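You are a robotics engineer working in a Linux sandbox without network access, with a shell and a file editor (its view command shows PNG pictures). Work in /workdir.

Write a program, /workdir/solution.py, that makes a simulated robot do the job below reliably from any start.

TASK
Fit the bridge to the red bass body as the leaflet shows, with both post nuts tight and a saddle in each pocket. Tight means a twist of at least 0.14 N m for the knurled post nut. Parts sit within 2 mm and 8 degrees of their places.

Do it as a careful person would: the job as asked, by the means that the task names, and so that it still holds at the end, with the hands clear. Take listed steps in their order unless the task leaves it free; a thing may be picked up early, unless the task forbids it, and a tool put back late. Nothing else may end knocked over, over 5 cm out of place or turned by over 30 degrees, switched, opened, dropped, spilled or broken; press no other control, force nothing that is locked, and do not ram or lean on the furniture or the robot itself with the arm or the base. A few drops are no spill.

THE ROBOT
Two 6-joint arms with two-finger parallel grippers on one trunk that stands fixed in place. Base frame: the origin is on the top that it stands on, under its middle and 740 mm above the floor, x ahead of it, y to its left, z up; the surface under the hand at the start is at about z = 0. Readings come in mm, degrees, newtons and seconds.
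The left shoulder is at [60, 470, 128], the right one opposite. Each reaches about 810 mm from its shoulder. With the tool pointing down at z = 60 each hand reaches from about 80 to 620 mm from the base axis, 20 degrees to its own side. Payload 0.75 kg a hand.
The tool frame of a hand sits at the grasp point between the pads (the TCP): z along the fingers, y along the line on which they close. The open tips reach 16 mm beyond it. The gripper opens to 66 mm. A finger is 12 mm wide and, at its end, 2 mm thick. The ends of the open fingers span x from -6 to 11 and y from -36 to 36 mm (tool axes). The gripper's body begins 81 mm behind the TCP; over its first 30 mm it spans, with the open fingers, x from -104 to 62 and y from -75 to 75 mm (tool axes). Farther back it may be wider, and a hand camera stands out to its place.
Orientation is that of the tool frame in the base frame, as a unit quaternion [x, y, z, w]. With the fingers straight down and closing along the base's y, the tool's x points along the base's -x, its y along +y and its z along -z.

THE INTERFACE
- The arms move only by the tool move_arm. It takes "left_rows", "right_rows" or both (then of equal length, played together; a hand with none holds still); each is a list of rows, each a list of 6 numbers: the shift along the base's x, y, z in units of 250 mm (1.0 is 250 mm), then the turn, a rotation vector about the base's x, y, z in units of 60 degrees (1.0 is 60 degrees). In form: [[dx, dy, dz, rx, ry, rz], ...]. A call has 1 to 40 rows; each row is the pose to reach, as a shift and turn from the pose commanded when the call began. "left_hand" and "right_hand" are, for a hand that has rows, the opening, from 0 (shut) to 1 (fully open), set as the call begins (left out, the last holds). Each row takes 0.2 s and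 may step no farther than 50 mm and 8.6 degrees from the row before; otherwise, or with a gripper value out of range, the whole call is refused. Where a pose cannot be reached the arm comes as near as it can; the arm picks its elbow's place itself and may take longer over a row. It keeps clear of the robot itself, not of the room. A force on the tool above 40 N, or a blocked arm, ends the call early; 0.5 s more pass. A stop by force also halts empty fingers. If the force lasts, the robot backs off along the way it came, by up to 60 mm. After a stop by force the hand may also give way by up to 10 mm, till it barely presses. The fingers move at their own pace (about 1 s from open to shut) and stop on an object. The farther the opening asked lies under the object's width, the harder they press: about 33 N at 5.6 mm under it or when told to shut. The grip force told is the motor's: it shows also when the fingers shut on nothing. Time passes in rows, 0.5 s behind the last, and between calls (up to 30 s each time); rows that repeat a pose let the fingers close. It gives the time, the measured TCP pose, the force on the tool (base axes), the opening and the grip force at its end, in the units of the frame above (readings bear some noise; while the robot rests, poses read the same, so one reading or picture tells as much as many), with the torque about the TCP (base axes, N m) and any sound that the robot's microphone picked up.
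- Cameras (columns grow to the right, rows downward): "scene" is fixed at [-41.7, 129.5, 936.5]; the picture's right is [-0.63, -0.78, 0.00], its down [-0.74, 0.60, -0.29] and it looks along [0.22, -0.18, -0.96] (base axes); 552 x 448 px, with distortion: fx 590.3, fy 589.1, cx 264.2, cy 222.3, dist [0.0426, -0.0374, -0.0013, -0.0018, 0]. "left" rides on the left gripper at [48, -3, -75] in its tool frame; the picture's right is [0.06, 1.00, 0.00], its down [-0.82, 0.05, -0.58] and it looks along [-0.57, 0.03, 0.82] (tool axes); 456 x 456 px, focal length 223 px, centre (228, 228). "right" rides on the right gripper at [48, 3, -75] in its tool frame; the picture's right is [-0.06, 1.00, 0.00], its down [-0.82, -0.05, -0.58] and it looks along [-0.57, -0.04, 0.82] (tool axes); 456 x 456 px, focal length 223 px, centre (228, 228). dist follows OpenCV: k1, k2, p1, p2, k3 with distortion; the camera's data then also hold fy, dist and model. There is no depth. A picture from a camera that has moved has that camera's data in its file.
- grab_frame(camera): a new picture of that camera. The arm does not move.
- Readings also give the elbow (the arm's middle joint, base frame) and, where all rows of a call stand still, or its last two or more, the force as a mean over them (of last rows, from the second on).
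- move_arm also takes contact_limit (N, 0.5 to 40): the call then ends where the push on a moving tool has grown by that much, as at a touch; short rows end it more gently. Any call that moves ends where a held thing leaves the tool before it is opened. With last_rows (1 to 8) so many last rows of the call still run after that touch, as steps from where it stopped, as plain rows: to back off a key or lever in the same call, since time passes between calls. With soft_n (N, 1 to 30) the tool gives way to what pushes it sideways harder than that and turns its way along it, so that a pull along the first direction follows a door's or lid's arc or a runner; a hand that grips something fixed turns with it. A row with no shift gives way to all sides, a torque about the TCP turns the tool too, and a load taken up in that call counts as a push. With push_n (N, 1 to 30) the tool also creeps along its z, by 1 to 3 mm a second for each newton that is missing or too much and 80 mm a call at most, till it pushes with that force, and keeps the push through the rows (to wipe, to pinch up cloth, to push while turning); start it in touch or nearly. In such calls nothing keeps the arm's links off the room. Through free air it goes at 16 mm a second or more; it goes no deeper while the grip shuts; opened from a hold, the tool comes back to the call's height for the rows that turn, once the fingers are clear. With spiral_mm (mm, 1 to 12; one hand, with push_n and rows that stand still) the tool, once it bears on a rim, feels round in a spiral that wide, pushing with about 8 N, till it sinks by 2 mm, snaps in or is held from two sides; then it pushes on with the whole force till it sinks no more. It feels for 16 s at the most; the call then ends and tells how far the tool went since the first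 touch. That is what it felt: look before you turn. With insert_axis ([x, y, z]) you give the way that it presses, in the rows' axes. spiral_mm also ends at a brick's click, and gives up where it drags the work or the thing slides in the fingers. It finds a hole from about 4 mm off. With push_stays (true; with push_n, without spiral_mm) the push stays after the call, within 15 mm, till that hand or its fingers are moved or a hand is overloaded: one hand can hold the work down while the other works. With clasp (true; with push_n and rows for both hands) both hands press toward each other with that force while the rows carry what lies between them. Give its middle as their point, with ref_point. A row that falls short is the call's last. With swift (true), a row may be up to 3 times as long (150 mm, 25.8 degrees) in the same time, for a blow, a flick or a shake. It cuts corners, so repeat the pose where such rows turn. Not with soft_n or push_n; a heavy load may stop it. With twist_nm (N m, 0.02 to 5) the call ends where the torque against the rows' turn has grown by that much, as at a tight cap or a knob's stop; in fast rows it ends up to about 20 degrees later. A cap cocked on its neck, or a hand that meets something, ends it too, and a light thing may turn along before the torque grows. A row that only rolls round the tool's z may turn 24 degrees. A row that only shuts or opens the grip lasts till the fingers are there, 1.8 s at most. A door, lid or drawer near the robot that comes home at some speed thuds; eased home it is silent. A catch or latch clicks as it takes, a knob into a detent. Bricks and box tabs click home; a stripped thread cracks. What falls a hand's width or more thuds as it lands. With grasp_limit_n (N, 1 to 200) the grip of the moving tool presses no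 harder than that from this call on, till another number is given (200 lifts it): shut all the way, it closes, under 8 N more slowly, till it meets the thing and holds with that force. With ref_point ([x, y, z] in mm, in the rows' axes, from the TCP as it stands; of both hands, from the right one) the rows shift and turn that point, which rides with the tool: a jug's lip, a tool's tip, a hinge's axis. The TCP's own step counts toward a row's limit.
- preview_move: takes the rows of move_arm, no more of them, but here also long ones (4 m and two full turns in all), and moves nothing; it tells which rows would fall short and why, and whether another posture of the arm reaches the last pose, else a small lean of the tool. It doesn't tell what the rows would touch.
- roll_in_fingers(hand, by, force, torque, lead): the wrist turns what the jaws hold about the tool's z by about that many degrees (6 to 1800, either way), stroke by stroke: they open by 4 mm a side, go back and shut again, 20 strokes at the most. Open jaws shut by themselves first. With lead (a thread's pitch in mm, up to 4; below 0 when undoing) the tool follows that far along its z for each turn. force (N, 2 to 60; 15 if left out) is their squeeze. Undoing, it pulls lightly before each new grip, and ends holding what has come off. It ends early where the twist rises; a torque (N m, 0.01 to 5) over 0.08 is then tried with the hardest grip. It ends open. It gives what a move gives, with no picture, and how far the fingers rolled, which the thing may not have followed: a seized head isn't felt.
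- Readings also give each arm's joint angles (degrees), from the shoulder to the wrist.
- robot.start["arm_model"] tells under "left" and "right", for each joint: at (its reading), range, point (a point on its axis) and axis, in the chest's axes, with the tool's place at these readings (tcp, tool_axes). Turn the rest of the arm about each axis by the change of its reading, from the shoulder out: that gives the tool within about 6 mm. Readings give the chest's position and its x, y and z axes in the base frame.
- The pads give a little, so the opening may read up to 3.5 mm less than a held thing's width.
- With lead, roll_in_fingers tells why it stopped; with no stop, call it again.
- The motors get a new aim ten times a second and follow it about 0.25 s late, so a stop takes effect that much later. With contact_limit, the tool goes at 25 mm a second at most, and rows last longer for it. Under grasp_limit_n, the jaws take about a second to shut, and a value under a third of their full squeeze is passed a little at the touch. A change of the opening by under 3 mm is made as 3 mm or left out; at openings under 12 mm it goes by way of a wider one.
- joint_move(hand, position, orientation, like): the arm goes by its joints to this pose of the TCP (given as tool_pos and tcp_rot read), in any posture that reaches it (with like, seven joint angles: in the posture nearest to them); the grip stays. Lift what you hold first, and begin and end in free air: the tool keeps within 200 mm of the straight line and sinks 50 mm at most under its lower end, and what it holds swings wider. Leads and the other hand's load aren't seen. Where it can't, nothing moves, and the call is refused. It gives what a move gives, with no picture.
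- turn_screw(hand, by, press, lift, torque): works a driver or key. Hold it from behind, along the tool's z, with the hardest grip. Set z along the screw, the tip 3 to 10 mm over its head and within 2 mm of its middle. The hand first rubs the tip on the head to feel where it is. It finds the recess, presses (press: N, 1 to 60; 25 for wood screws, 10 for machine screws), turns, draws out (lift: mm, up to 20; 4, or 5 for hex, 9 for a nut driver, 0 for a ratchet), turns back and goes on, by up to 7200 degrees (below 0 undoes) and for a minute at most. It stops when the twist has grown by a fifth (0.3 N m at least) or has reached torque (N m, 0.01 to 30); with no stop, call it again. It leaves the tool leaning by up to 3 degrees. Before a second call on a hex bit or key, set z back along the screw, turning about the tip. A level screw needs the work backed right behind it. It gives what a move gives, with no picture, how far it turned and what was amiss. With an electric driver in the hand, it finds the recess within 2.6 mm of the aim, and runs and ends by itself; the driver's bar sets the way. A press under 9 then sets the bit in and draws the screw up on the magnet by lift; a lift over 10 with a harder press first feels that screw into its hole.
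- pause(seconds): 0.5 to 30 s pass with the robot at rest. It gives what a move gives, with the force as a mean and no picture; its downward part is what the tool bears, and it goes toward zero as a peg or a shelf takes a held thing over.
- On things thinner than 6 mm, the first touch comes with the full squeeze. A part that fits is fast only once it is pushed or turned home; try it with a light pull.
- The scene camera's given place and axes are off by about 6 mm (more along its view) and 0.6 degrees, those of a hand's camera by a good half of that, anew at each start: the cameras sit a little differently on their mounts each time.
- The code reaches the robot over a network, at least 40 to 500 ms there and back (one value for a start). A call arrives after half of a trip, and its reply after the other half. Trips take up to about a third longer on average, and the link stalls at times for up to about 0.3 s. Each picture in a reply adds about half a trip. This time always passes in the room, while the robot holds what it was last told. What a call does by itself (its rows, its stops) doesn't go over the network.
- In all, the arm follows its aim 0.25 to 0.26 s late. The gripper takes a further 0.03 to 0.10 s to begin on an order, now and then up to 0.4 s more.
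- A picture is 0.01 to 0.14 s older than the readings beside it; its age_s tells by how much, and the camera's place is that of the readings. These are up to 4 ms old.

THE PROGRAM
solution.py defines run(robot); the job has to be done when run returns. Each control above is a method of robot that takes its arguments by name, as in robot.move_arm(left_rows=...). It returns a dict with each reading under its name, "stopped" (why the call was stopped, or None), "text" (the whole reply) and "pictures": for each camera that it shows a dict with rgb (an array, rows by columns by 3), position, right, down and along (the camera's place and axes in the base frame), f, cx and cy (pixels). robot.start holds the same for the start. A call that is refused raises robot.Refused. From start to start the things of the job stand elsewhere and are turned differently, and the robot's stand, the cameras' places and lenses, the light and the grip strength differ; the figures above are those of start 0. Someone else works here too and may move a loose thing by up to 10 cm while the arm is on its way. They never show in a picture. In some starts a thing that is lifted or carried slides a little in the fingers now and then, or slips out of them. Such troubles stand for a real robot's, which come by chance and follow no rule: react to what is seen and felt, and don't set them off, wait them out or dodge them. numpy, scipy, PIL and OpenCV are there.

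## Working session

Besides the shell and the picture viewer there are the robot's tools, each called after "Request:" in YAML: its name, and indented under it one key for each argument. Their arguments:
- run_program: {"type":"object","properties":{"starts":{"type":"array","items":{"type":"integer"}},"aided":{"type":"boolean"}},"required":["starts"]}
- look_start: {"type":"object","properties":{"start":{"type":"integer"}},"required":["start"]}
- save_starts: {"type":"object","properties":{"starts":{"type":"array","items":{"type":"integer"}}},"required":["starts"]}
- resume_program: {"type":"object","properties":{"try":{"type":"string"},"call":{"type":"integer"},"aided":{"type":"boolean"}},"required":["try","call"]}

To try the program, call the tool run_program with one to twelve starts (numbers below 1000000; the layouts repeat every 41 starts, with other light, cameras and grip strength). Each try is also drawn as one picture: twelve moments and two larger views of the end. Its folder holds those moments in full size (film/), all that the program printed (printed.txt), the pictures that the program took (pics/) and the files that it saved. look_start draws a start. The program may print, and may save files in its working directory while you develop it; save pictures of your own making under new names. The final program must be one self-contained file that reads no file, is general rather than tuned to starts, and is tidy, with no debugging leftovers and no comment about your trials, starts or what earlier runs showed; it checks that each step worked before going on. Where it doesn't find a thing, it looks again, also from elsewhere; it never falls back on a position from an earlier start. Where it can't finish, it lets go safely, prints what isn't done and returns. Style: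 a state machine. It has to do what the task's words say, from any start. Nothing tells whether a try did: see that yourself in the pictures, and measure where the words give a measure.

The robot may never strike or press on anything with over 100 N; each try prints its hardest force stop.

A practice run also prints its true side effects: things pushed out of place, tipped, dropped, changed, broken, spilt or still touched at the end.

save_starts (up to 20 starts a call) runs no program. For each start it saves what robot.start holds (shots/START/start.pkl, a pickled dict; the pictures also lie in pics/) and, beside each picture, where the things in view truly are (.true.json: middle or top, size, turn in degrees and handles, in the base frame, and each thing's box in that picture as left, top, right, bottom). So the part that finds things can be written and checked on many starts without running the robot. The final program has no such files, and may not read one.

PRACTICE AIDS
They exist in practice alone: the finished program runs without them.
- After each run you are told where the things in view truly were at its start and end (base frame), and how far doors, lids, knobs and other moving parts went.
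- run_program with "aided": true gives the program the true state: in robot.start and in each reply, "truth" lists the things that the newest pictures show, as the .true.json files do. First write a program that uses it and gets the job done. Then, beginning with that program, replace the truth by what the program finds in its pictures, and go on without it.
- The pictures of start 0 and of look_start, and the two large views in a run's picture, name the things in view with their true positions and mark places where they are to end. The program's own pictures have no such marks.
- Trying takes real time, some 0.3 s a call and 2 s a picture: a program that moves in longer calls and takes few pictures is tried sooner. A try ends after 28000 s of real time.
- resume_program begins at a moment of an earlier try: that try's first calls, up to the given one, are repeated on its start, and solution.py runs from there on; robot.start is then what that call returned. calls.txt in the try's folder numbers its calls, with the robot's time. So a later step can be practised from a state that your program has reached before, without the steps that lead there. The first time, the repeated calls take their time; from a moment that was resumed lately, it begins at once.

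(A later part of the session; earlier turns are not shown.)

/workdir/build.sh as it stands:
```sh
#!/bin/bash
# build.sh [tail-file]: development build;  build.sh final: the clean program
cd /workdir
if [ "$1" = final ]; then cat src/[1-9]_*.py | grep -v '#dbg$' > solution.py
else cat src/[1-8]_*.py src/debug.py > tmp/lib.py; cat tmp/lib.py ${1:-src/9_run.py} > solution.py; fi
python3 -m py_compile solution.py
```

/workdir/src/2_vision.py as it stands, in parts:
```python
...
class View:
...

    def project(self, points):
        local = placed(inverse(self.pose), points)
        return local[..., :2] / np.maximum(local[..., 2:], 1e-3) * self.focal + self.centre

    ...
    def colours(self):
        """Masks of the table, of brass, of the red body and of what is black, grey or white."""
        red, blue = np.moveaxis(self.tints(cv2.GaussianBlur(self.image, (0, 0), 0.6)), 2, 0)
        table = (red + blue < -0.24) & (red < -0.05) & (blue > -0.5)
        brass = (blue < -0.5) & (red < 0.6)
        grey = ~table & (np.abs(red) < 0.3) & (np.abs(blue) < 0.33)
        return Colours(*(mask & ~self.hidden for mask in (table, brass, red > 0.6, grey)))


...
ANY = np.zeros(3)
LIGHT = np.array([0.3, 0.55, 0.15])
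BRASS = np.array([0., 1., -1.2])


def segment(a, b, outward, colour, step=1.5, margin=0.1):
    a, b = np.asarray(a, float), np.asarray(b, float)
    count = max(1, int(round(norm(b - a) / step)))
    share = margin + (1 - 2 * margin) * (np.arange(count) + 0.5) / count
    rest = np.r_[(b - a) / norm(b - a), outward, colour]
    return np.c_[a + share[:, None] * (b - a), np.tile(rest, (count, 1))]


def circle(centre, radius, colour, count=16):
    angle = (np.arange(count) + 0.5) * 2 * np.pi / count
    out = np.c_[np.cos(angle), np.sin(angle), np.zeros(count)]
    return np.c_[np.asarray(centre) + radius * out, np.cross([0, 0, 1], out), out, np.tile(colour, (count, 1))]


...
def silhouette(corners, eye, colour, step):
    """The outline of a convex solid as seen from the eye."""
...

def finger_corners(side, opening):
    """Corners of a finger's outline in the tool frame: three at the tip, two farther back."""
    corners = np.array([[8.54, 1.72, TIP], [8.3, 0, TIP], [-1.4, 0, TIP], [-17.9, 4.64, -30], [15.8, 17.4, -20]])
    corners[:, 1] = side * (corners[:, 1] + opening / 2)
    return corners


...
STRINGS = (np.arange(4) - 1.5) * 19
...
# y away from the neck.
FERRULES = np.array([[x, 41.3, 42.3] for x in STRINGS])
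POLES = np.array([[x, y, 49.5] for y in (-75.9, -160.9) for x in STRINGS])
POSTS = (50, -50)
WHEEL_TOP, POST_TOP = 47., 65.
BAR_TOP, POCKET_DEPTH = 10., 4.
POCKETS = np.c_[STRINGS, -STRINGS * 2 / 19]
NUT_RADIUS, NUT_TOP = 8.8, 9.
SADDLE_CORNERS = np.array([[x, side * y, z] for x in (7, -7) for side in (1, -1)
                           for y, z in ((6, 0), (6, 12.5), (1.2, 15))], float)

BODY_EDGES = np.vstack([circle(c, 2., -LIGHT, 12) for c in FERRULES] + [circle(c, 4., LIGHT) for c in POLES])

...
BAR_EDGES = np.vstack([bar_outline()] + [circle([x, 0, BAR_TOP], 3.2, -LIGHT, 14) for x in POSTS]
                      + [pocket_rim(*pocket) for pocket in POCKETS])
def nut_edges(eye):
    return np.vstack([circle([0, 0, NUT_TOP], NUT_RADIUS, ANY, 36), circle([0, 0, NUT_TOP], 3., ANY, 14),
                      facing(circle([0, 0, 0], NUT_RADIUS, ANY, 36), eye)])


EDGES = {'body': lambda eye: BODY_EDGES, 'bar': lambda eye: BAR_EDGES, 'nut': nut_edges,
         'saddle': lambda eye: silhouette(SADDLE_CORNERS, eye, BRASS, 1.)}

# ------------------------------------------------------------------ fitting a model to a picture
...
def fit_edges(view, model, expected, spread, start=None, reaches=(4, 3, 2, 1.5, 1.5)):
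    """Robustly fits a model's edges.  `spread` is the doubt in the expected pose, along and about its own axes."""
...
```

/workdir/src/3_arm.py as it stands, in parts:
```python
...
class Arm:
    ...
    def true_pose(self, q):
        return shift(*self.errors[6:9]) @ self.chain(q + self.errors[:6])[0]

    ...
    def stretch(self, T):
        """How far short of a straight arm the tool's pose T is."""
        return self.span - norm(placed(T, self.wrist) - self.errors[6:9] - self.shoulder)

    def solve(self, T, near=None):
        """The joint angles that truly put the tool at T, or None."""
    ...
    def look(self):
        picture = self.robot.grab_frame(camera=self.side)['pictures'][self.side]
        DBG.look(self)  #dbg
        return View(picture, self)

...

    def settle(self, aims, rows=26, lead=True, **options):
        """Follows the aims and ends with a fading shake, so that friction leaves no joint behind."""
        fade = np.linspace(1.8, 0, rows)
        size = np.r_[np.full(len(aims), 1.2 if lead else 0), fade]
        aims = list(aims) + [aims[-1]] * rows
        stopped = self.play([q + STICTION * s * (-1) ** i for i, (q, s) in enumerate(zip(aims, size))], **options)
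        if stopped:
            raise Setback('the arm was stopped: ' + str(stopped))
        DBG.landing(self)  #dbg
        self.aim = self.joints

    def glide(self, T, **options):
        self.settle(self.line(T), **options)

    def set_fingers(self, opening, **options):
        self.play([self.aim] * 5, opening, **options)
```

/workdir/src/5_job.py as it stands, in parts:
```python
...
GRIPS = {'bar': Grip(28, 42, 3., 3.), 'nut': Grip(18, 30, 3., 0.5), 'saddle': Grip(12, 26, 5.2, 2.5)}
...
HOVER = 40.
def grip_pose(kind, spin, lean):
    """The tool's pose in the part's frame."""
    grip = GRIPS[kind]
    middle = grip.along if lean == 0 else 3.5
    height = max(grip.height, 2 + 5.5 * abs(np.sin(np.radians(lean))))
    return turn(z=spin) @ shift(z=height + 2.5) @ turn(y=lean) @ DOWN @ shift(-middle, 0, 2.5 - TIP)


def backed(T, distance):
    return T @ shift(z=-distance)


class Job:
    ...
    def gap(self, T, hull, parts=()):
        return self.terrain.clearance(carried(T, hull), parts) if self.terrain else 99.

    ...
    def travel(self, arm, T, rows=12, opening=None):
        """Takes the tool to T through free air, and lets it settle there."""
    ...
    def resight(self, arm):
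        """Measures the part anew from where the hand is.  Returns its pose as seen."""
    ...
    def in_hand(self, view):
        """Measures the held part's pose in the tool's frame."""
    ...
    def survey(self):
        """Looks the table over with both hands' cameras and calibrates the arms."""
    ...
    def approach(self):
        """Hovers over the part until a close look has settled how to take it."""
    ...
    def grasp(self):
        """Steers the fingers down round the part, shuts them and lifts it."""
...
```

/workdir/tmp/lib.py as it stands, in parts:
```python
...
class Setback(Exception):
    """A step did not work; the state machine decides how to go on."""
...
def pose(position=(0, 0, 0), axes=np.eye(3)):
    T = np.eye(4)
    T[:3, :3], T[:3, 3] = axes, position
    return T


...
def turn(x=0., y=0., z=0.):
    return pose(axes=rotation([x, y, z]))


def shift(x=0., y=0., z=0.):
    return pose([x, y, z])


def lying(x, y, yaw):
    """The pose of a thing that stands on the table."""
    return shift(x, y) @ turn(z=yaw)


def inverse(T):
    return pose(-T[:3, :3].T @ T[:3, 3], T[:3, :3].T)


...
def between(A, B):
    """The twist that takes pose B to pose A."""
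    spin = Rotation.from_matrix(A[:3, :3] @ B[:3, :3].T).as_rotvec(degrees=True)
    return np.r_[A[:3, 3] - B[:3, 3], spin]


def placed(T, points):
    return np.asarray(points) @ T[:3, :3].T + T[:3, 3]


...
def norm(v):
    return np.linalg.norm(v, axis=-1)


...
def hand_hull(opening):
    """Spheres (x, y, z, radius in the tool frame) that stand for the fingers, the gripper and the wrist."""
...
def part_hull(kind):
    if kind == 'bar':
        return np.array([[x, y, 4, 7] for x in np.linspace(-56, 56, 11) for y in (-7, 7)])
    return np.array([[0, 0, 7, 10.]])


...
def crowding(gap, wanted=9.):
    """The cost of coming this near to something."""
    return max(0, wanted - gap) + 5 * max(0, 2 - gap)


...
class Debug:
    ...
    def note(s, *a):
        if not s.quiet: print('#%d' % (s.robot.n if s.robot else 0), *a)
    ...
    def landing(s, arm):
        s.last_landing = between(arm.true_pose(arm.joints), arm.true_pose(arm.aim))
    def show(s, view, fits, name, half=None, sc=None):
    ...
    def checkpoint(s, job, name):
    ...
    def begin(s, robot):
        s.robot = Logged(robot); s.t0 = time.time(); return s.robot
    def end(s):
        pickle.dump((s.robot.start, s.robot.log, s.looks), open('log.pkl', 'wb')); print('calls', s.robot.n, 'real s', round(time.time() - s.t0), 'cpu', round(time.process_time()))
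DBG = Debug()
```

```bash
cd /workdir && cat src/5_job.py src/debug.py dev/x1.py dev/off.py; cat tmp/q.py
```

```text
# ------------------------------------------------------------------ the job

# width between the pads, opening on the way down, the tips' height, the part's middle along the tool's x
Grip = namedtuple('Grip', 'width opening height along')
GRIPS = {'bar': Grip(28, 42, 3., 3.), 'nut': Grip(18, 30, 3., 0.5), 'saddle': Grip(12, 26, 5.2, 2.5)}
SYMMETRY = {'bar': 180, 'saddle': 180, 'nut': 1}
Plan = namedtuple('Plan', 'cost arm grip direct')
HOVER = 40.


def grip_pose(kind, spin, lean):
    """The tool's pose in the part's frame."""
    grip = GRIPS[kind]
    middle = grip.along if lean == 0 else 3.5
    height = max(grip.height, 2 + 5.5 * abs(np.sin(np.radians(lean))))
    return turn(z=spin) @ shift(z=height + 2.5) @ turn(y=lean) @ DOWN @ shift(-middle, 0, 2.5 - TIP)


def backed(T, distance):
    return T @ shift(z=-distance)


class Job:
    def __init__(self, robot):
        self.robot = robot
        self.left, self.right = self.arms = [Arm(robot, side) for side in ('left', 'right')]
        self.fitter = self.right
        self.calibration = Calibration(self.arms)
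        self.body = self.terrain = None
        self.parts, self.views = [], []
        self.part = self.plan = self.held = None

    # ---- getting about

    def hull(self, arm, opening=None):
        spheres = hand_hull(arm.opening if opening is None else opening)
        if self.held is not None and self.plan.arm is arm:
            spheres = np.vstack([spheres, carried(self.held, part_hull(self.part.kind))])
        return spheres

    def gap(self, T, hull, parts=()):
        return self.terrain.clearance(carried(T, hull), parts) if self.terrain else 99.

    def drawn_in(self, arm, q, height, radius):
        """Joint angles like q, with the tool at least this high and at most this far from the shoulder."""
        T = arm.true_pose(q)
        outward = (T[:3, 3] - arm.shoulder) * [1, 1, 0]
        for pull in range(int(max(0, norm(outward) - radius)), 300, 15):
            via = arm.solve(shift(*-pull * outward[:2] / norm(outward), max(0, height - T[2, 3])) @ T, q)
            if via is not None:
                return via
        return q

    def route(self, arm, goal):
        """Aims that lead to the goal, as clear of everything as can be."""
        hull, routes = self.hull(arm), []
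        for rank, (height, radius) in enumerate([(0, 999), (110, 999), (140, 520), (190, 440), (250, 360), (320, 330)]):
            for ends in ((0, 1), (0,), (1,))[:3 if rank else 1]:
                stops = [arm.aim] + [self.drawn_in(arm, (arm.aim, goal)[end], height, radius) for end in ends] + [goal]
                aims = [q for a, b in zip(stops, stops[1:]) if norm(a - b) > 0.01 for q in arm.sweep(a, b)] or [goal]
                poses = [arm.true_pose(q) for q in [arm.aim] + aims]
                poses += [moved(A, between(B, A) / 2) for A, B in zip(poses, poses[1:])]
                gaps = [min(self.gap(T, hull), T[2, 3] - TIP - 10) for T in poses]
                allowed = min(20, gaps[0] - 1, gaps[len(aims)] - 1)
                if min(gaps) >= allowed:
                    return aims
                routes.append((allowed - min(gaps), len(routes), aims))
        return min(routes)[2]

    def travel(self, arm, T, rows=12, opening=None):
        """Takes the tool to T through free air, and lets it settle there."""
        goal = arm.solve(T)
        if goal is None:
            raise Setback('a pose is out of reach')
        for other in self.arms:
            if other is not arm:
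                self.park(other)
        arm.settle(self.route(arm, goal), rows, lead=False, opening=opening)

    def park(self, arm):
        rest = shift(320, np.sign(arm.shoulder[1]) * 400, 290) @ DOWN
        if norm(arm.tool[:3, 3] - rest[:3, 3]) > 60:
            arm.play(self.route(arm, arm.solve(rest)))

    def viewpoints(self, arm, target, distances, headings, leans, ahead=14):
        """Reachable poses, clear of everything, from which the camera sees the target above the fingers."""
        outward = np.degrees(np.arctan2(*(target - arm.shoulder)[1::-1]))
        for distance in distances:
            for lean in leans:
                for heading in headings:
                    attitude = turn(z=outward + heading) @ turn(y=-lean) @ DOWN
                    ray = (attitude @ turn(y=-ahead))[:3, 2]
                    T = shift(*target - distance * ray - attitude[:3, :3] @ arm.mount[:3, 3]) @ attitude
                    if arm.stretch(T) > 12 and self.gap(T, self.hull(arm)) > 25 and arm.solve(T) is not None:
                        yield T

    # ---- seeing

    def find_fingers(self, view):
        """Sets the camera's place on the gripper from the open fingers' outline."""
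        edges, arm = finger_edges(FULL_OPENING), view.arm
        view.hidden[:] = False
        starts = [view.tool @ shift(x, y) for x in (-6, -2, 2, 6) for y in (-4, 0, 4)]
        fit = max((fit_edges(view, lambda eye: edges, view.tool, [5, 5, 5, .02, .02, .02], start, (8, 5, 3, 2, 1.5, 1.5))
                   for start in starts), key=lambda fit: fit.matched)
        DBG.note('fingers', arm.side, fit.matched, round(fit.share, 2), between(fit.pose, view.tool))  #dbg
        if fit.share > 0.6:
            arm.first_mount = inverse(fit.pose) @ view.pose
        view.refresh()
        return fit.share > 0.6

    def sight_body(self, view):
        """Looks for the body's marks anywhere in the picture and calibrates the arm by them."""
        spread = [30, 30, 15, 5, 5, 20]
        X = find_body(view, spread, self.body and self.body.pose)
        fit = None if X is None else fit_edges(view, EDGES['body'], X, spread, reaches=(2, 1.5, 1.5))
        DBG.note('body', view.arm.side, fit and (fit.matched, round(fit.share, 2), between(fit.pose, np.eye(4))))  #dbg
        if fit is None or fit.share < 0.5 or fit.matched < 70:
            return False
        self.body = self.body or Thing('body', lying(*fit.pose[:2, 3], yaw_of(fit.pose)))
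        self.calibration.add_pose(view, self.body, fit)
        self.calibration.solve()
        return True

    def notice(self, view):
        """Enters the parts that a picture shows into the list of parts.  Returns them with their poses."""
        view.refresh()
        noticed = []
        for kind, X in find_parts(view)[0]:
            known = [part for part in self.parts if part.kind == kind and norm((part.pose - X)[:2, 3]) < 18]
            if not known:
                known = [Thing(kind, X)]
                self.parts += known
            noticed.append((known[0], X))
        return noticed

    def measure(self, view, part, height_doubt=1.2):
        """Fits the part where it is expected on the table.  Returns its pose as seen."""
        starts = [part.pose]
        for kind, X in find_parts(view)[0]:
            if kind == part.kind and norm((part.pose - X)[:2, 3]) < 25:
                yaws = range(0, 180, 20) if kind == 'saddle' else [0]
                starts += [X @ turn(z=yaw) for yaw in yaws]
        spread = [4, 4, height_doubt, 0.5, 0.5, 0.01 if part.kind == 'nut' else 15]
        fit = best_fit(view, EDGES[part.kind], starts, spread)
        yaw = yaw_of(part.pose) + wrapped(yaw_of(fit.pose) - yaw_of(part.pose), SYMMETRY[part.kind])
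        X = fit.pose @ turn(z=yaw - yaw_of(fit.pose))
        DBG.note('measure', part.kind, fit.matched, round(fit.share, 2), between(X, np.eye(4)))  #dbg
        DBG.show(view, fit, part.kind)  #dbg
        return fit._replace(pose=X)

    def resight(self, arm):
        """Measures the part anew from where the hand is.  Returns its pose as seen."""
        view = arm.look()
        fit = self.measure(view, self.part)
        if fit.share < 0.6 or fit.matched < 20:
            self.notice(view)
            raise Setback(f'the {self.part.kind} is not where it was')
        self.part.pose = lying(*fit.pose[:2, 3], yaw_of(fit.pose))
        return shift(z=fit.pose[2, 3]) @ self.part.pose

    def in_hand(self, view):
        """Measures the held part's pose in the tool's frame."""
        expected = view.tool @ self.held
        across = np.abs(self.held[1, :3]) > 0.7
        spread = np.r_[np.where(across, 0.4, [2, 2, 1]), np.where(across, 3, [1, 1, 1])]
        if self.part.kind == 'nut':
            spread[5] = 0.01
        starts = [view.tool @ shift(x, 0, z) @ self.held for x, z in ((0, 0), (2.5, 0), (-2.5, 0), (0, 3))]
        fit = max((fit_edges(view, EDGES[self.part.kind], expected, spread, start) for start in starts),
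                  key=lambda fit: fit.matched)
        DBG.note('in hand', fit.matched, round(fit.share, 2), 'change', between(inverse(view.tool) @ fit.pose, self.held), 'at', (inverse(view.tool) @ fit.pose)[:3, 3], 'width', view.opening)  #dbg
        DBG.show(view, fit, 'held')  #dbg
        return fit

    # ---- planning

    def plans(self, kind, X, arms, others):
        """Ways to take hold of a part at X."""
        hull = hand_hull(GRIPS[kind].opening)
        for arm in arms:
            for spin in range(0, 360, {'bar': 180, 'saddle': 90, 'nut': 30}[kind]):
                for lean in (0, 6, -6, 12, -12, 18, -18, 25, -25, 32, -32, 40, -40):
                    grip = grip_pose(kind, spin, lean)
                    low, high = X @ grip, backed(X @ grip, HOVER)
                    stretch = min(arm.stretch(low), arm.stretch(high) + 4)
                    if stretch < 11:
                        continue
                    direct = arm is self.fitter and lean == 0 and (kind != 'saddle' or spin % 180 == 0)
                    gap = min(self.gap(low, hull, others), self.gap(backed(low, HOVER / 2), hull, others))
                    cost = crowding(gap) + 0.15 * abs(lean) + 0.15 * max(0, 20 - stretch) + 8 * (not direct)
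                    swing = norm(between(low, arm.tool)[3:])
                    yield Plan(cost + 0.02 * max(0, 30 - gap) + 0.006 * swing, arm, grip, direct)

    def best_plan(self, kind, X, arms):
        others = [part for part in self.parts if part is not self.part]
        for plan in sorted(self.plans(kind, X, arms, others), key=lambda plan: plan.cost):
            q = plan.arm.solve(X @ plan.grip)
            if q is not None and abs(q[5]) < 160:
                return plan
        return None

    # ---- states

    def survey(self):
        """Looks the table over with both hands' cameras and calibrates the arms."""
        self.views, self.parts = [], []
        for arm in (self.right, self.left):
            side, fingers_found = np.sign(arm.shoulder[1]), False
            for x, y, lean in ((450, 190, 25), (430, 170, 0), (280, 170, 0), (120, 170, 0)):
                self.travel(arm, shift(x, side * y, 235) @ turn(y=-lean) @ DOWN, opening=FULL_OPENING)
                self.views.append(arm.look())
                fingers_found = fingers_found or self.find_fingers(self.views[-1])
                self.sight_body(self.views[-1])
        if self.body is None:
            raise Setback('the body is not in sight')
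        middle = placed(self.body.pose, [0, -40, 45])
        for arm, headings in ((self.left, (0, -35, 35)), (self.right, (0, 90, -90, 180))):
            for heading in headings:
                distances = range(250 if arm is self.fitter else 280, 520, 20)
                for T in self.viewpoints(arm, middle, distances, [heading], (0, 12, -12, 24, 36), ahead=22):
                    if T[2, 3] > 170:
                        self.travel(arm, T)
                        self.views.append(arm.look())
                        self.sight_body(self.views[-1])
                        break
        for view in self.views:
            for part, X in self.notice(view):
                self.calibration.add_bearing(view, part, X, 3. if part.kind == 'bar' else 1.5)
        self.calibration.solve()
        for view in self.views:
            view.refresh()
        self.terrain = Terrain(self.views, self.body.pose)
        DBG.world(self)  #dbg

    def approach(self):
        """Hovers over the part until a close look has settled how to take it."""
        measured = False
        for _ in range(6):
            plan = self.plan = self.best_plan(self.part.kind, self.part.pose, self.arms)
            if plan is None:
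                raise Setback(f'the {self.part.kind} is out of reach')
            DBG.note('plan', self.part.kind, plan.arm.side, round(plan.cost, 1), plan.direct, between(self.part.pose @ plan.grip, DOWN))  #dbg
            hover = backed(self.part.pose @ plan.grip, HOVER)
            off = between(hover, plan.arm.tool)
            if measured and norm(off[:3]) < 12 and norm(off[3:]) < 10:
                return self.grasp
            self.travel(plan.arm, hover, opening=GRIPS[self.part.kind].opening)
            self.resight(plan.arm)
            measured = True
        raise Setback(f'the {self.part.kind} does not stay put')

    def grasp(self):
        """Steers the fingers down round the part, shuts them and lifts it."""
        arm, grip, kind = self.plan.arm, self.plan.grip, self.part.kind
        arm.glide(backed(self.part.pose @ grip, 14), rows=14)
        X = self.resight(arm)
        for attempt in range(4):
            arm.glide(X @ grip)
            X = self.resight(arm)
            off = between(inverse(arm.tool) @ X @ grip, np.eye(4))
            DBG.note('grasp off', off, 'landing', DBG.last_landing)  #dbg
            if (np.abs(off) < (1 + 0.3 * attempt) * np.array([0.7, 1.5, 0.9, 1.5, 1.5, 2.5])).all():
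                break
        else:
            raise Setback(f'the fingers do not get round the {kind}')
        self.held = shift(y=-off[1]) @ inverse(arm.tool) @ X
        squared = turn(z=-off[5]) @ self.held
        self.held[:3, :3] = squared[:3, :3]
        arm.set_fingers(0)
        self.held = inverse(arm.tool) @ self.in_hand(arm.look()).pose
        arm.glide(backed(arm.tool, HOVER), rows=8)
        self.held = inverse(arm.tool) @ self.in_hand(arm.look()).pose


# ------------------------------------------------------------------ development only
import pickle, os, sys, time
np.set_printoptions(precision=2, suppress=True, linewidth=200)
class Logged:
    def __init__(s, robot): s._r = robot; s.start = robot.start; s.Refused = robot.Refused; s.n = 0; s.log = []
    def __getattr__(s, name):
        if name.startswith('_'): raise AttributeError(name)
        f = getattr(s._r, name)
        def call(**k):
            o = f(**k); s.n += 1
            s.log.append((name, {a: b for a, b in k.items()}, {a: b for a, b in o.items() if a != 'pictures'}))
            if name not in ('grab_frame', 'preview_move') and (o.get('stopped') or name != 'move_arm' or set(k) & {'push_n', 'spiral_mm', 'twist_nm'}):
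                print('   #%d' % s.n, name, {a: b for a, b in k.items() if 'rows' not in a}, 'stopped:', o.get('stopped'), '|', ' '.join(l for l in o['text'].split('\n') if not l.startswith(('left_', 'right_', 'chest', 'clock'))))
            return o
        return call
    def __reduce__(s): return (int, (0,))
class Debug:
    robot = None; fits = {}; count = 0; quiet = False
    def note(s, *a):
        if not s.quiet: print('#%d' % (s.robot.n if s.robot else 0), *a)
    def fit(s, view, fit, points, good, shown):
        if len(s.fits) > 300: s.fits.clear()
        s.fits[id(fit.covariance)] = (fit.covariance, view.project(points), good, shown)
    looks = {}
    def look(s, arm):
        s.looks[s.robot.n] = (arm.side, arm.joints, arm.opening, arm.errors, arm.first_mount, arm.balance)
    def landing(s, arm):
        s.last_landing = between(arm.true_pose(arm.joints), arm.true_pose(arm.aim))
    def show(s, view, fits, name, half=None, sc=None):
        fits = [fits] if isinstance(fits, Fit) else fits
        U = np.vstack([s.fits[id(f.covariance)][1][s.fits[id(f.covariance)][3]] for f in fits] + [np.zeros((0, 2))])
        if not len(U): U = np.array([[0, 0], [456, 456.]])
        lo, hi = U.min(0), U.max(0); half = half or int(max(40, (hi - lo).max() / 2 + 15)); c = ((lo + hi) / 2).astype(int)
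        sc = 300 / half / 2 * (1.5 if half > 70 else 1)
        im = cv2.copyMakeBorder((255 * (view.rgb[..., ::-1] / 255.) ** .75).astype(np.uint8), half, half, half, half, 0)[c[1]:c[1] + 2 * half, c[0]:c[0] + 2 * half]
        im = cv2.resize(im, None, fx=sc, fy=sc, interpolation=cv2.INTER_CUBIC)
        for f in fits:
            _, uv, good, shown = s.fits[id(f.covariance)]
            for u, g, sh in zip(uv - c + half, good, shown):
                if sh: cv2.circle(im, tuple(np.round(((u + .5) * sc - .5) * 16).astype(int)), 13, (255, 255, 0) if g else (255, 0, 255), -1, cv2.LINE_AA, 4)
        if s.robot is None: s.image = im; return
        os.makedirs('dbg', exist_ok=True); s.count += 1
        cv2.imwrite('dbg/%03d_%s.png' % (s.robot.n, name), im)
    def world(s, job):
        for a in job.arms: print(a.side, 'errors', a.errors)
        print('body', between(job.body.pose, np.eye(4))[PLANAR], 'parts', [(p.kind, *np.round(between(p.pose, np.eye(4))[PLANAR]).astype(int).tolist()) for p in job.parts])
        print('chi', [(x.arm.side[0] + x.thing.kind[:2], round(float(norm(Calibration.linearise(x)[0])), 1)) for x in job.calibration.sightings if x.thing.kind == 'body' or norm(Calibration.linearise(x)[0]) > 2])
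        h = job.terrain.height; im = cv2.applyColorMap((255 * np.sqrt(np.minimum(h, 265) / 265)).astype(np.uint8), cv2.COLORMAP_VIRIDIS)
        im = cv2.resize(im.transpose(1, 0, 2)[::-1], None, fx=2, fy=2, interpolation=cv2.INTER_NEAREST)
        for p in job.parts:
            for x, y, z, r in carried(p.pose, part_hull(p.kind)):
                cv2.circle(im, (int((x + 100) / 2), int((480 - y) / 2)), int(r / 2), {'bar': (255, 255, 255), 'nut': (0, 0, 255), 'saddle': (0, 255, 255)}[p.kind], -1)
        cv2.imwrite('terrain.png', im)
    def checkpoint(s, job, name):
        import copy
        j = copy.copy(job); j.views = []
        if j.terrain is not None:
            j.terrain = copy.copy(j.terrain); j.terrain.distance = j.terrain.distance.astype(np.float16)
        os.makedirs('ck', exist_ok=True)
        class P(pickle.Pickler):
            def persistent_id(self, o):
                return o.__name__ if isinstance(o, type) and globals().get(o.__name__) is o and o.__module__ == __name__ else None
        import gzip
        with gzip.open('ck/%03d_%s.pkl' % (s.robot.n, name), 'wb', 1) as f: P(f, protocol=1).dump(j)
    def load(s, path, robot=None):
        import gzip
        class U(pickle.Unpickler):
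            def persistent_load(self, name): return globals()[name]
        with gzip.open(path, 'rb') as f: j = U(f).load()
        if j.terrain is not None: j.terrain.distance = j.terrain.distance.astype(np.float32)
        j.robot = robot
        for a in j.arms: a.robot = robot
        return j
    def begin(s, robot):
        s.robot = Logged(robot); s.t0 = time.time(); return s.robot
    def end(s):
        pickle.dump((s.robot.start, s.robot.log, s.looks), open('log.pkl', 'wb')); print('calls', s.robot.n, 'real s', round(time.time() - s.t0), 'cpu', round(time.process_time()))
DBG = Debug()
def run(robot):
    robot = DBG.begin(robot)
    try:
        job = Job(robot); job.survey(); DBG.checkpoint(job, 'survey')
        arm = job.right
        for h in (0, 70, -70, 180):
            for T in job.viewpoints(arm, placed(job.body.pose, [0, -15, 47]), (150, 170), [h], (0, 10, -10, 20), ahead=20):
                job.travel(arm, T); job.sight_body(arm.look()); break
        for kind in ('nut', 'saddle', 'bar'):
            job.part = min([p for p in job.parts if p.kind == kind], key=lambda p: norm(p.pose[:2, 3] - [200, -100]))
            try:
                job.approach(); job.grasp(); arm = job.plan.arm
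                DBG.checkpoint(job, kind)
                arm.glide(job.part.pose @ inverse(job.held)); arm.set_fingers(GRIPS[kind].opening); job.held = None
                arm.glide(backed(arm.tool, HOVER), rows=8); job.resight(arm)
            except Setback as e: print('SETBACK', e)
    finally:
        DBG.end()
# offline access to a run:  r=Run('010_start0'); v=r.view(call)
exec(open('/workdir/tmp/lib.py').read())
import json,glob
sys.path.insert(0,'/workdir/dev'); from mont import mont
class Run:
    def __init__(s,d,st=None):
        s.d=d='/workdir/runs/'+d; L=pickle.load(open(d+'/log.pkl','rb'))
        if isinstance(L,list): s.start=pickle.load(open('/workdir/shots/%d/start.pkl'%(int(d.split('start')[1])),'rb')); s.log=L; s.looks={}
        else: s.start,s.log,s.looks=L
        if 'arm_model' not in s.start or 'right' not in s.start.get('pictures',{}): s.start=pickle.load(open('/workdir/shots/%d/start.pkl'%(int(d.split('start')[1])%41),'rb'))
        s.job=Job(s); g=[i+1 for i,l in enumerate(s.log) if l[0]=='grab_frame']
        f=sorted(glob.glob(d+'/pics/*.png'),key=lambda p:int(os.path.basename(p).split('_')[0]))
        s.files=dict(zip(g,f[len(f)-len(g):])); s.grabs=g
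    def view(s,n,own=True):
        side=s.log[n-1][1]['camera']; a=s.job.left if side=='left' else s.job.right
        if n in s.looks:
            _,a.joints,a.opening,e,m,a.balance=s.looks[n]
            if own: a.errors,a.first_mount=e,m
        else: a.take([l[2] for l in s.log[:n] if 'left_tool_pos' in l[2]][-1])
        pic=dict(s.start['pictures'][side]); pic['rgb']=cv2.imread(s.files[n])[...,::-1].copy()
        return View(pic,a)
def bundle(items,model,g0,gsig,rounds=(3,2,1.5,1.5,1.5)):
    """items: dict(view,X,sig,key); model(g,item,eye)->edges with a fixed count"""
    g=np.array(g0,float); keys=sorted({it['key'] for it in items},key=str); x=np.zeros((len(keys),6)); G=len(g)
    sig=np.array([[it['sig'] for it in items if it['key']==k][0] for k in keys],float)
    for reach in rounds:
        R=[];J=[];W0=[]
        for it in items:
            k=keys.index(it['key']); X=it['Xf']=moved(it['X'],x[k]); v=it['view']; eye=it.setdefault('eye',placed(inverse(X),v.pose[:3,3])); E=model(g,it,eye)
            f,n,st,sh=find_edges(v,X,E,reach); P=placed(X,E[:,:3]); r=((f-v.project(P))*n).sum(1); j=np.zeros((len(r),G+6*len(keys)))
            j[:,G+6*k:G+6*k+6]=pixel_slopes(v,X,P,n)
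            for i in range(G): j[:,i]=((v.project(placed(X,model(g+1e-3*np.eye(G)[i],it,eye)[:,:3]))-v.project(P))*n).sum(1)/1e-3
            R.append(r);J.append(j);W0.append(np.clip((st-2)/6,0,1)); it['fit']=Fit(X,np.eye(6),0,0); DBG.fit(v,it['fit'],P,(st>3)&(np.abs(r)<.6),sh); it['r']=r; it['st']=st
        r,J,w0=np.concatenate(R),np.vstack(J),np.concatenate(W0); z=np.r_[g,x.ravel()]; z0=np.r_[g0,0*x.ravel()]; W=np.diag(1/np.r_[gsig,sig.ravel()]**2); d=0*z
        for k in range(4):
            rr=r-J@d; w=4*w0/(1+(rr/max(.45,reach*.45/(1+k)))**2)**2; H=J.T@(J*w[:,None])+W; d=d+np.linalg.solve(H,J.T@(w*rr)-W@(z+d-z0))
        g=(z+d)[:G]; x=(z+d)[G:].reshape(-1,6)
    print('g',g,'\nsd',np.sqrt(np.diag(np.linalg.inv(H)))[:G],'rms',np.sqrt((w*rr**2).sum()/w.sum()).round(3))
    return g,dict(zip(keys,x))
def picture(view,fits,half=None):
    DBG.show(view,fits,'',half); return DBG.image
exec(open('dev/off.py').read())
def prism(g,eye,sil=False):
    L,W,e,r,h=g[:5]; prof=np.array([[W,0],[W,e],[r,h],[-r,h],[-W,e],[-W,0]]); E=[]
    return L,prof
def sad(g,it,eye):
    L,prof=prism(g,eye); L0,p0=prism([7,6,12.5,1.2,15],eye); E=[]
    d=np.roll(p0,-1,0)-p0; nrm=np.c_[d[:,1],-d[:,0]]; front=((eye[1:]-p0)*nrm).sum(1)>0
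    for i in range(6):
        a,b=prof[i],prof[(i+1)%6]; n=int(max(1,norm(d[i])/1))
        for s in(1,-1):
            if front[i] or s*eye[0]>7: E.append(segment(np.r_[s*L,a],np.r_[s*L,b],[s,0,0],ANY,norm(b-a)/n,.12))
        if (front[i]!=front[i-1]) or (i in(1,4) and front[i]): E.append(segment(np.r_[L,a],np.r_[-L,a],[0,0,1],ANY,2*L/12,.08))
    return np.vstack(E)
def nut(g,it,eye):
    b=circle([0,0,0],8.8,ANY,36); k=((eye-b[:,:3])*b[:,6:9]).sum(1)>0
    return np.vstack([circle([0,0,g[1]],g[0],ANY,36), circle([0,0,g[1]],g[2],ANY,14),circle([0,0,0],g[0],ANY,36)[k]])
for kind,model,g0,gs in(('saddle',sad,[7,6,12.5,1.2,15],[1,1,2,1,1]),('nut',nut,[8.8,9,3],[1,1,1])):
  al=[]
  for s in(0,17,34):
    r=Run(f'011_start{s}'); items=[]
    for l in open(r.d+'/printed.txt'):
        if ' measure '+kind in l:
            n=int(l.split()[0][1:]); x=np.array(l.split('[')[1].strip(']\n').split(),float); v=r.view(n)
            if v.arm.side=='right': items.append(dict(view=v,X=shift(z=.7)@lying(x[0],x[1],x[5]),sig=[2,2,.2,.1,.1,5 if kind=='saddle' else .01],key=(s,n)))
    if items: print(kind,s,len(items)); g,x=bundle(items,model,g0,gs); al+=items
    if kind=='saddle': print(np.array([between(it['Xf'],np.eye(4)) for it in items]))
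  g,x=bundle(al,model,g0,gs)
  if kind=='saddle': mont('tmp/a.png',6,1,[picture(it['view'],it['fit'],30) for it in al[:18]])
```

View /workdir/start0/pics/000_scene.png

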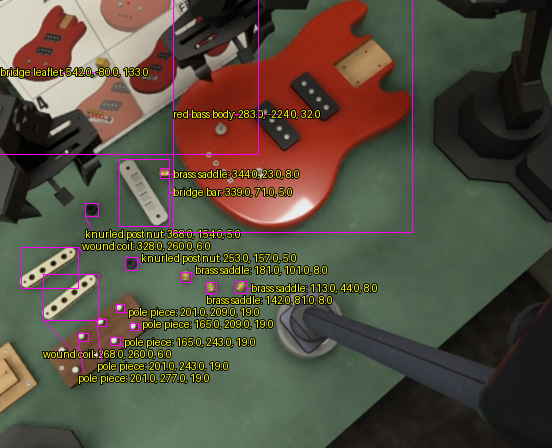

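```bash
cd /workdir && ls runs runs/011_start0 runs/011_start0/dbg runs/011_start0/ck; cat runs/011_start0/printed.txt | cut -c1-220; cat shots/0/*scene*.true.json 2>/dev/null | head -c 3000 || ls shots/0
```

```text
runs:
003_start4
004_start4
005_start4
006_start4
007_start0
007_start2
007_start23
007_start4
008_start4
009_start4
010_start0
010_start17
010_start34
010_start9
011_start0
011_start17
011_start34

runs/011_start0:
calls.txt
ck
dbg
film
film.png
log.pkl
pics
printed.txt
solution.py
terrain.png

runs/011_start0/ck:
031_survey.pkl
061_saddle.pkl
080_bar.pkl

runs/011_start0/dbg:
040_nut.png
042_nut.png
044_nut.png
047_saddle.png
049_saddle.png
051_saddle.png
053_saddle.png
055_saddle.png
057_saddle.png
059_held.png
061_held.png
065_saddle.png
068_bar.png
070_bar.png
072_bar.png
074_bar.png
076_bar.png
078_held.png
080_held.png
084_bar.png
#3 fingers right 104 0.95 [ 4.8   1.56 -3.48 -0.01 -0.    0.01]
#3 body right None
#5 body right None
#7 body right (176, np.float64(1.0), array([266.53, -79.98,   2.73,   1.7 ,   1.78,   3.17]))
#9 body right (128, np.float64(1.0), array([278.73, -80.58,   0.72,   0.23,   0.38,   3.1 ]))
#12 fingers left 106 0.96 [ 2.86  1.41  0.7  -0.01 -0.    0.01]
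#12 body left None
#14 body left None
#16 body left None
#18 body left None
#20 body left (176, np.float64(1.0), array([ 276.66, -100.38,   -0.1 ,   -2.08,    0.68,    0.28]))
#22 body left (176, np.float64(1.0), array([275.49, -89.28,   0.85,  -0.19,   0.36,   0.66]))
#24 body left (128, np.float64(1.0), array([277.62, -88.78,  -0.36,  -0.47,  -0.41,   0.57]))
#27 body right (175, np.float64(1.0), array([278.14, -87.1 ,   0.94,   0.35,   0.1 ,   0.43]))
#29 body right (167, np.float64(1.0), array([278.5 , -87.89,   0.02,  -0.02,  -0.21,   0.35]))
#31 body right (144, np.float64(1.0), array([278.22, -87.83,  -0.13,   0.09,   0.02,   0.39]))
left errors [ 0.33 -0.14  0.04 -1.68  1.51 -0.3   0.04 -1.53  1.25 -0.02  0.02  0.01  0.1   0.26  0.  ]
right errors [ 1.02  0.01  0.13 -2.84  0.34  4.07 -0.04  1.53  0.4  -0.01 -0.   -0.02 -0.2   0.18  0.02]
body [280.65 -88.34   0.05] parts [('saddle', 342, 24, 0), ('saddle', 178, 102, 0), ('saddle', 139, 80, 0), ('saddle', 110, 46, 0), ('nut', 365, 155, 0), ('nut', 250, 158, 0), ('bar', 337, 73, 174), ('saddle', 163, 190, 
chi [('rbo', 1.1), ('rbo', 0.9), ('lbo', 1.0), ('lbo', 1.2), ('lbo', 1.5), ('rbo', 0.6), ('rbo', 0.9), ('rbo', 0.6)]
#33 body right (99, np.float64(0.99), array([280.69, -88.16,  -0.2 ,   0.16,  -0.33,   0.2 ]))
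#35 body right (97, np.float64(0.97), array([280.15, -88.37,  -0.29,   0.2 ,   0.6 ,  -0.13]))
#37 body right (102, np.float64(1.0), array([280.29, -88.75,   0.16,   0.08,   0.03,   0.04]))
#37 plan nut left 8.0 False [250.73 157.24  18.9    0.     0.     0.  ]
#40 measure nut 54 0.82 [250.73 158.38   0.22  -0.05  -0.07   0.  ]
#40 plan nut left 8.1 False [251.23 158.38  18.9    0.     0.     0.  ]
#42 measure nut 45 0.68 [250.69 158.44   0.31  -0.02  -0.02   0.  ]
#44 measure nut 30 0.45 [250.39 158.45   0.67   0.02   0.     0.  ]
SETBACK the nut is not where it was
#44 plan saddle right 0.3 True [112.83  45.17  21.1    0.     0.     0.  ]
#47 measure saddle 76 1.0 [110.78  44.18   0.51   0.08   0.21 -78.81]
#47 plan saddle right 0.7 True [111.27  41.73  21.1    0.     0.   -78.81]
#49 measure saddle 76 1.0 [110.19  43.98   0.85  -0.07   0.03 -78.73]
#49 plan saddle right 0.3 True [110.68  41.53  21.1    0.     0.   -78.73]
#51 measure saddle 76 1.0 [110.08  44.13   1.57  -0.06   0.04 -78.61]
#53 measure saddle 76 1.0 [110.26  44.22   1.47  -0.     0.17 -78.33]
#53 grasp off [-1.16  0.89 -0.88 -0.17 -0.01 -0.49] landing [-0.9   1.06 -0.98 -0.03  0.16 -0.21]
#55 measure saddle 76 1.0 [110.1   44.49   1.56   0.13  -0.07 -78.42]
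#55 grasp off [ 0.62 -0.05 -2.15 -0.11  0.09  0.11] landing [ 0.   -0.33 -2.06 -0.11  0.08  0.02]
#57 measure saddle 76 1.0 [110.25  44.06   1.57   0.12   0.06 -78.72]
#57 grasp off [ 0.79  0.31 -0.34  0.06  0.1   0.41] landing [-0.   -1.28 -0.33 -0.08 -0.08  0.11]
#59 in hand 32 1.0 change [ 0.04 -0.14 -0.19 -0.05  0.87 -0.14] at [ 3.37 -0.14 20.56] width 10.8
#61 in hand 33 1.0 change [ 0.07  0.01 -0.1   0.04 -0.19 -0.01] at [ 3.44 -0.14 20.46] width 10.8
#65 measure saddle 76 1.0 [111.95  43.77   0.58  -0.2    0.21 -78.44]
#65 plan bar left 8.4 False [340.1   71.98  18.9    0.     0.    -5.56]
#68 measure bar 246 0.99 [335.49  72.6    1.6   -0.49   0.02 174.09]
#68 plan bar left 8.4 False [338.47  72.29  18.9    0.     0.    -5.91]
#70 measure bar 242 0.98 [335.69  72.74   1.87  -0.46  -0.17 174.22]
#72 measure bar 237 0.96 [335.76  72.75   1.77  -0.59   0.08 174.16]
#72 grasp off [-1.14 -1.24 -0.13  0.19 -0.26 -0.23] landing [-0.93  1.37 -0.21  0.21  0.24 -0.29]
#74 measure bar 229 0.95 [335.72  72.74   1.75  -0.62   0.02 174.21]
#74 grasp off [0.97 0.25 0.4  0.1  0.21 0.07] landing [ 0.91 -0.36  0.38  0.07 -0.22  0.12]
#76 measure bar 236 0.95 [335.51  72.67   1.72  -0.53  -0.24 174.19]
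#76 grasp off [-0.54  0.33 -1.19 -0.04 -0.25 -0.15] landing [-0.79 -0.34 -1.23 -0.02  0.26 -0.17]
#78 in hand 215 0.95 change [ 0.56 -0.15 -0.04  0.08 -0.36 -0.17] at [ 2.93 -0.14 17.67] width 27.8
#80 in hand 184 0.81 change [-0.1   0.01  0.03  0.02 -0.54 -0.02] at [ 2.84 -0.13 17.7 ] width 27.8
#84 measure bar 246 0.99 [335.86  70.63   1.61  -0.65   0.05 173.94]
calls 84 real s 140 cpu 19
```

```bash
cd /workdir && python3 - <<'E'
import re
p='src/2_vision.py'; s=open(p).read()
s=s.replace("[[x, 41.3, 42.3] for x in STRINGS]","[[x, 42.1, 41.3] for x in STRINGS]").replace("[[x, y, 49.5] for y in (-75.9, -160.9)","[[x, y, 48.8] for y in (-75.1, -160.1)")
s=s.replace("circle(c, 2., -LIGHT, 12)","circle(c, 1.9, -LIGHT, 12)").replace("circle(c, 4., LIGHT)","circle(c, 3.9, LIGHT)")
s=s.replace("NUT_RADIUS, NUT_TOP = 8.8, 9.","NUT_RADIUS, NUT_TOP = 8.9, 8.8")
s=s.replace("circle([0, 0, NUT_TOP], 3., ANY, 14)","circle([0, 0, NUT_TOP], 3.35, ANY, 14)")
s=re.sub(r"SADDLE_CORNERS = .*?float\)\n","SADDLE_END = 7.1\nSADDLE_PROFILE = np.array([[6.15, 0], [6.15, 12.6], [1.05, 15.15], [-1.05, 15.15], [-6.15, 12.6], [-6.15, 0]])\n",s,flags=re.S)
s=re.sub(r"def silhouette.*?\n\n\ndef finger_corners","def finger_corners",s,flags=re.S)
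s=s.replace("BRASS = np.array([0., 1., -1.2])\n","")
s=s.replace("""EDGES = {'body': lambda eye: BODY_EDGES, 'bar': lambda eye: BAR_EDGES, 'nut': nut_edges,
         'saddle': lambda eye: silhouette(SADDLE_CORNERS, eye, BRASS, 1.)}
""",'''def saddle_edges(eye):
    """The edges of the saddle, a prism with a ridge along its x, that the eye can see."""
    edges, following = [], np.roll(SADDLE_PROFILE, -1, axis=0)
    seen = ((eye[1:] - SADDLE_PROFILE) * (following - SADDLE_PROFILE)[:, ::-1] * [1, -1]).sum(axis=1) > 0
    for i, (a, b) in enumerate(zip(SADDLE_PROFILE, following)):
        edges += [segment([end, *a], [end, *b], [end, 0, 0], ANY, 1, 0.12) for end in (SADDLE_END, -SADDLE_END)
                  if seen[i] or eye[0] / end > 1]
        if seen[i] != seen[i - 1] or (i in (1, 4) and seen[i]):
            edges.append(segment([SADDLE_END, *a], [-SADDLE_END, *a], [0, 0, 1], ANY, 1.2, 0.08))
    return np.vstack(edges)


def box(x, y, z):
    return np.array([[i, j, k] for i in (x, -x) for j in (y, -y) for k in (0, z)], float)


EDGES = {'body': lambda eye: BODY_EDGES, 'bar': lambda eye: BAR_EDGES, 'nut': nut_edges, 'saddle': saddle_edges}
CORNERS = {'bar': box(63, 14, BAR_TOP), 'saddle': box(7, 6, 15),
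           'nut': np.vstack([circle([0, 0, z], NUT_RADIUS, ANY)[:, :3] for z in (0, NUT_TOP)])}
''')
s=s.replace('''    def project(self, points):''','''    def cover(self, points):
        """Masks out a convex solid with these corners."""
        outline = cv2.convexHull(np.round(self.project(points)).astype(np.int32))
        covered = cv2.fillConvexPoly(np.zeros(self.hidden.shape, np.uint8), outline, 1)
        self.hidden |= cv2.dilate(covered, np.ones((5, 5), np.uint8)) > 0

    def project(self, points):''')
s=s.replace("brass = (blue < -0.5) & (red < 0.6)","brass = (blue < -0.5) & (red < 0.6)")
open(p,'w').write(s)

p='src/3_arm.py'; s=open(p).read()
s=s.replace('''    def settle(self, aims, rows=26, lead=True, **options):''','''    def settle(self, aims, rows=26, lead=True, trust=1., **options):''')
s=s.replace('''        DBG.landing(self)  #dbg
        self.aim = self.joints
''','''        DBG.landing(self)  #dbg
        self.aim = self.aim + trust * (self.joints - self.aim)
''')
s=s.replace('''    def set_fingers''','''    def land(self, T, tolerance, tries=5):
        """Glides to T until the readings put the tool there."""
        for attempt in range(tries):
            self.glide(T, trust=0.5)
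            DBG.note('  land', between(self.tool, T))  #dbg
            if (np.abs(between(self.tool, T)) < tolerance * (1 + 0.2 * attempt)).all():
                break

    def set_fingers''')
open(p,'w').write(s)

p='src/5_job.py'; s=open(p).read()
s=s.replace("if fit is None or fit.share < 0.5 or fit.matched < 70:","if fit is None or fit.share < 0.85 or fit.matched < 70:")
s=s.replace("if fit.share < 0.6 or fit.matched < 20:","if fit.share < LEAST_SHARE[self.part.kind] or fit.matched < 20:")
s=s.replace("HOVER = 40.","HOVER = 40.\nLEAST_SHARE = {'bar': 0.6, 'nut': 0.35, 'saddle': 0.6}")
i=s.index("        for attempt in range(4):\n            arm.glide(X @ grip)")
s=s[:i]+'''        for attempt in range(4):
            arm.land(X @ grip, np.array([0.8, 0.8, 0.8, 1, 1, 1]))
            X = self.resight(arm)
            off = between(inverse(arm.tool) @ X @ grip, np.eye(4))
            DBG.note('grasp off', off)  #dbg
            if (np.abs(off) < (1 + 0.3 * attempt) * np.array([0.9, 1.5, 1.1, 1.5, 1.5, 2.5])).all():
                break
        else:
            raise Setback(f'the fingers do not get round the {kind}')
        self.held = shift(y=-off[1]) @ inverse(arm.tool) @ X
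        squared = turn(z=-off[5]) @ self.held
        self.held[:3, :3] = squared[:3, :3]
        arm.set_fingers(0)
        arm.glide(backed(arm.tool, HOVER), rows=8)
        self.held = inverse(arm.tool) @ self.in_hand(arm.look()).pose

    def free_spot(self, for_fitter):
        """Where to set the held part down; if asked, such that the fitting hand can take it as it needs to."""
        kind, arm = self.part.kind, self.plan.arm
        others = [part for part in self.parts if part is not self.part]
        hull, body, spots = hand_hull(GRIPS[kind].opening), part_hull(kind), []
        grips = [grip_pose(kind, spin, 0) for spin in range(0, 360, 90 if kind == 'nut' else 180)]
        for x, y in np.mgrid[100:440:20, -200:240:20].reshape(2, -1).T:
            if self.gap(shift(x, y), part_hull('nut'), others) < 12:
                continue
            for yaw in range(0, 360, 30):
                X = lying(x, y, yaw)
                T = X @ inverse(self.held)
                cost = 0.01 * norm((X - self.part.pose)[:2, 3]) + 0.01 * norm(between(T, arm.tool)[3:])
                cost += crowding(self.gap(X, body, others), 25) / 3 + crowding(self.gap(T, hull, others), 14)
                cost += crowding(arm.stretch(backed(T, HOVER)) - 12, 25) / 4
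                if for_fitter:
                    cost += min(crowding(self.gap(X @ grip, hull, others), 14) for grip in grips)
                    cost += crowding(self.fitter.stretch(backed(X @ grips[0], HOVER)) - 12, 25) / 4
                spots.append((cost, len(spots), X))
        for cost, _, X in sorted(spots):
            q = arm.solve(X @ inverse(self.held))
            if q is not None and abs(q[5]) < 160:
                DBG.note('spot', round(cost, 1), between(X, np.eye(4)))  #dbg
                return X
        raise Setback(f'there is no room to set the {kind} down')

    def let_go(self, rise=HOVER):
        arm = self.plan.arm
        arm.set_fingers(GRIPS[self.part.kind].opening)
        self.held = None
        arm.glide(backed(arm.true_pose(arm.aim), rise), rows=8)

    def set_down(self, for_fitter=True):
        arm, X = self.plan.arm, self.free_spot(for_fitter)
        self.travel(arm, shift(z=25) @ X @ inverse(self.held))
        self.held = inverse(arm.tool) @ self.in_hand(arm.look()).pose
        arm.glide(shift(z=4) @ X @ inverse(self.held), rows=14)
        arm.glide(shift(z=-0.5) @ X @ inverse(self.held), trust=0)
        self.part.pose = X
        self.let_go()
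        return self.approach

    # ---- fitting

    def site(self, view):
        """The body's pose as this picture shows it."""
        fit = fit_edges(view, EDGES['body'], self.body.pose, [3, 3, 2, 0.3, 0.3, 1], reaches=(5, 3, 2, 1.5, 1.5))
        DBG.note('site', fit.matched, round(fit.share, 2), between(fit.pose, self.body.pose))  #dbg
        DBG.show(view, fit, 'site')  #dbg
        return fit.pose

    def seat(self, place):
        """Takes a picture and returns the tool's pose that would put the held part in its place."""
        view = self.fitter.look()
        X = self.in_hand(view).pose
        self.held = inverse(view.tool) @ X
        view.cover(placed(X, CORNERS[self.part.kind]))
        self.last_site = self.site(view)
        DBG.note('part from place', between(X, self.last_site @ place))  #dbg
        return self.last_site @ place @ inverse(self.held)
'''
open(p,'w').write(s)
E
cat > dev/x2.py <<'E'
def fetch(job, kind):
    job.part = min([p for p in job.parts if p.kind == kind], key=lambda p: norm(p.pose[:2, 3] - [200, -100]))
    while True:
        job.approach(); job.grasp()
        if job.plan.direct: return
        job.set_down()
def run(robot):
    robot = DBG.begin(robot)
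    try:
        job = Job(robot); job.survey(); DBG.checkpoint(job, 'survey')
        arm = job.right
        fetch(job, 'bar'); DBG.checkpoint(job, 'bar')
        places = [shift(z=WHEEL_TOP) @ turn(z=a) for a in (0, 180)]
        place = min(places, key=lambda P: abs(arm.solve(job.body.pose @ P @ inverse(job.held))[5]))
        job.travel(arm, shift(z=35) @ job.body.pose @ place @ inverse(job.held))
        T = job.seat(place)
        for k in range(2):
            arm.land(shift(z=21.5) @ T, np.array([.5, .5, 1, .3, .3, .3])); T = job.seat(place)
        DBG.checkpoint(job, 'over')
        for z in (14, 8, 3, 0):
            arm.glide(shift(z=z) @ T, trust=0); print('z', z, 'landing', DBG.last_landing, arm.reply['right_wrist_force']); job.seat(place)
        job.let_go(); job.site(arm.look()); DBG.checkpoint(job, 'baron')
    finally:
        DBG.end()
E
./build.sh dev/x2.py
```

```text
(no output)
```

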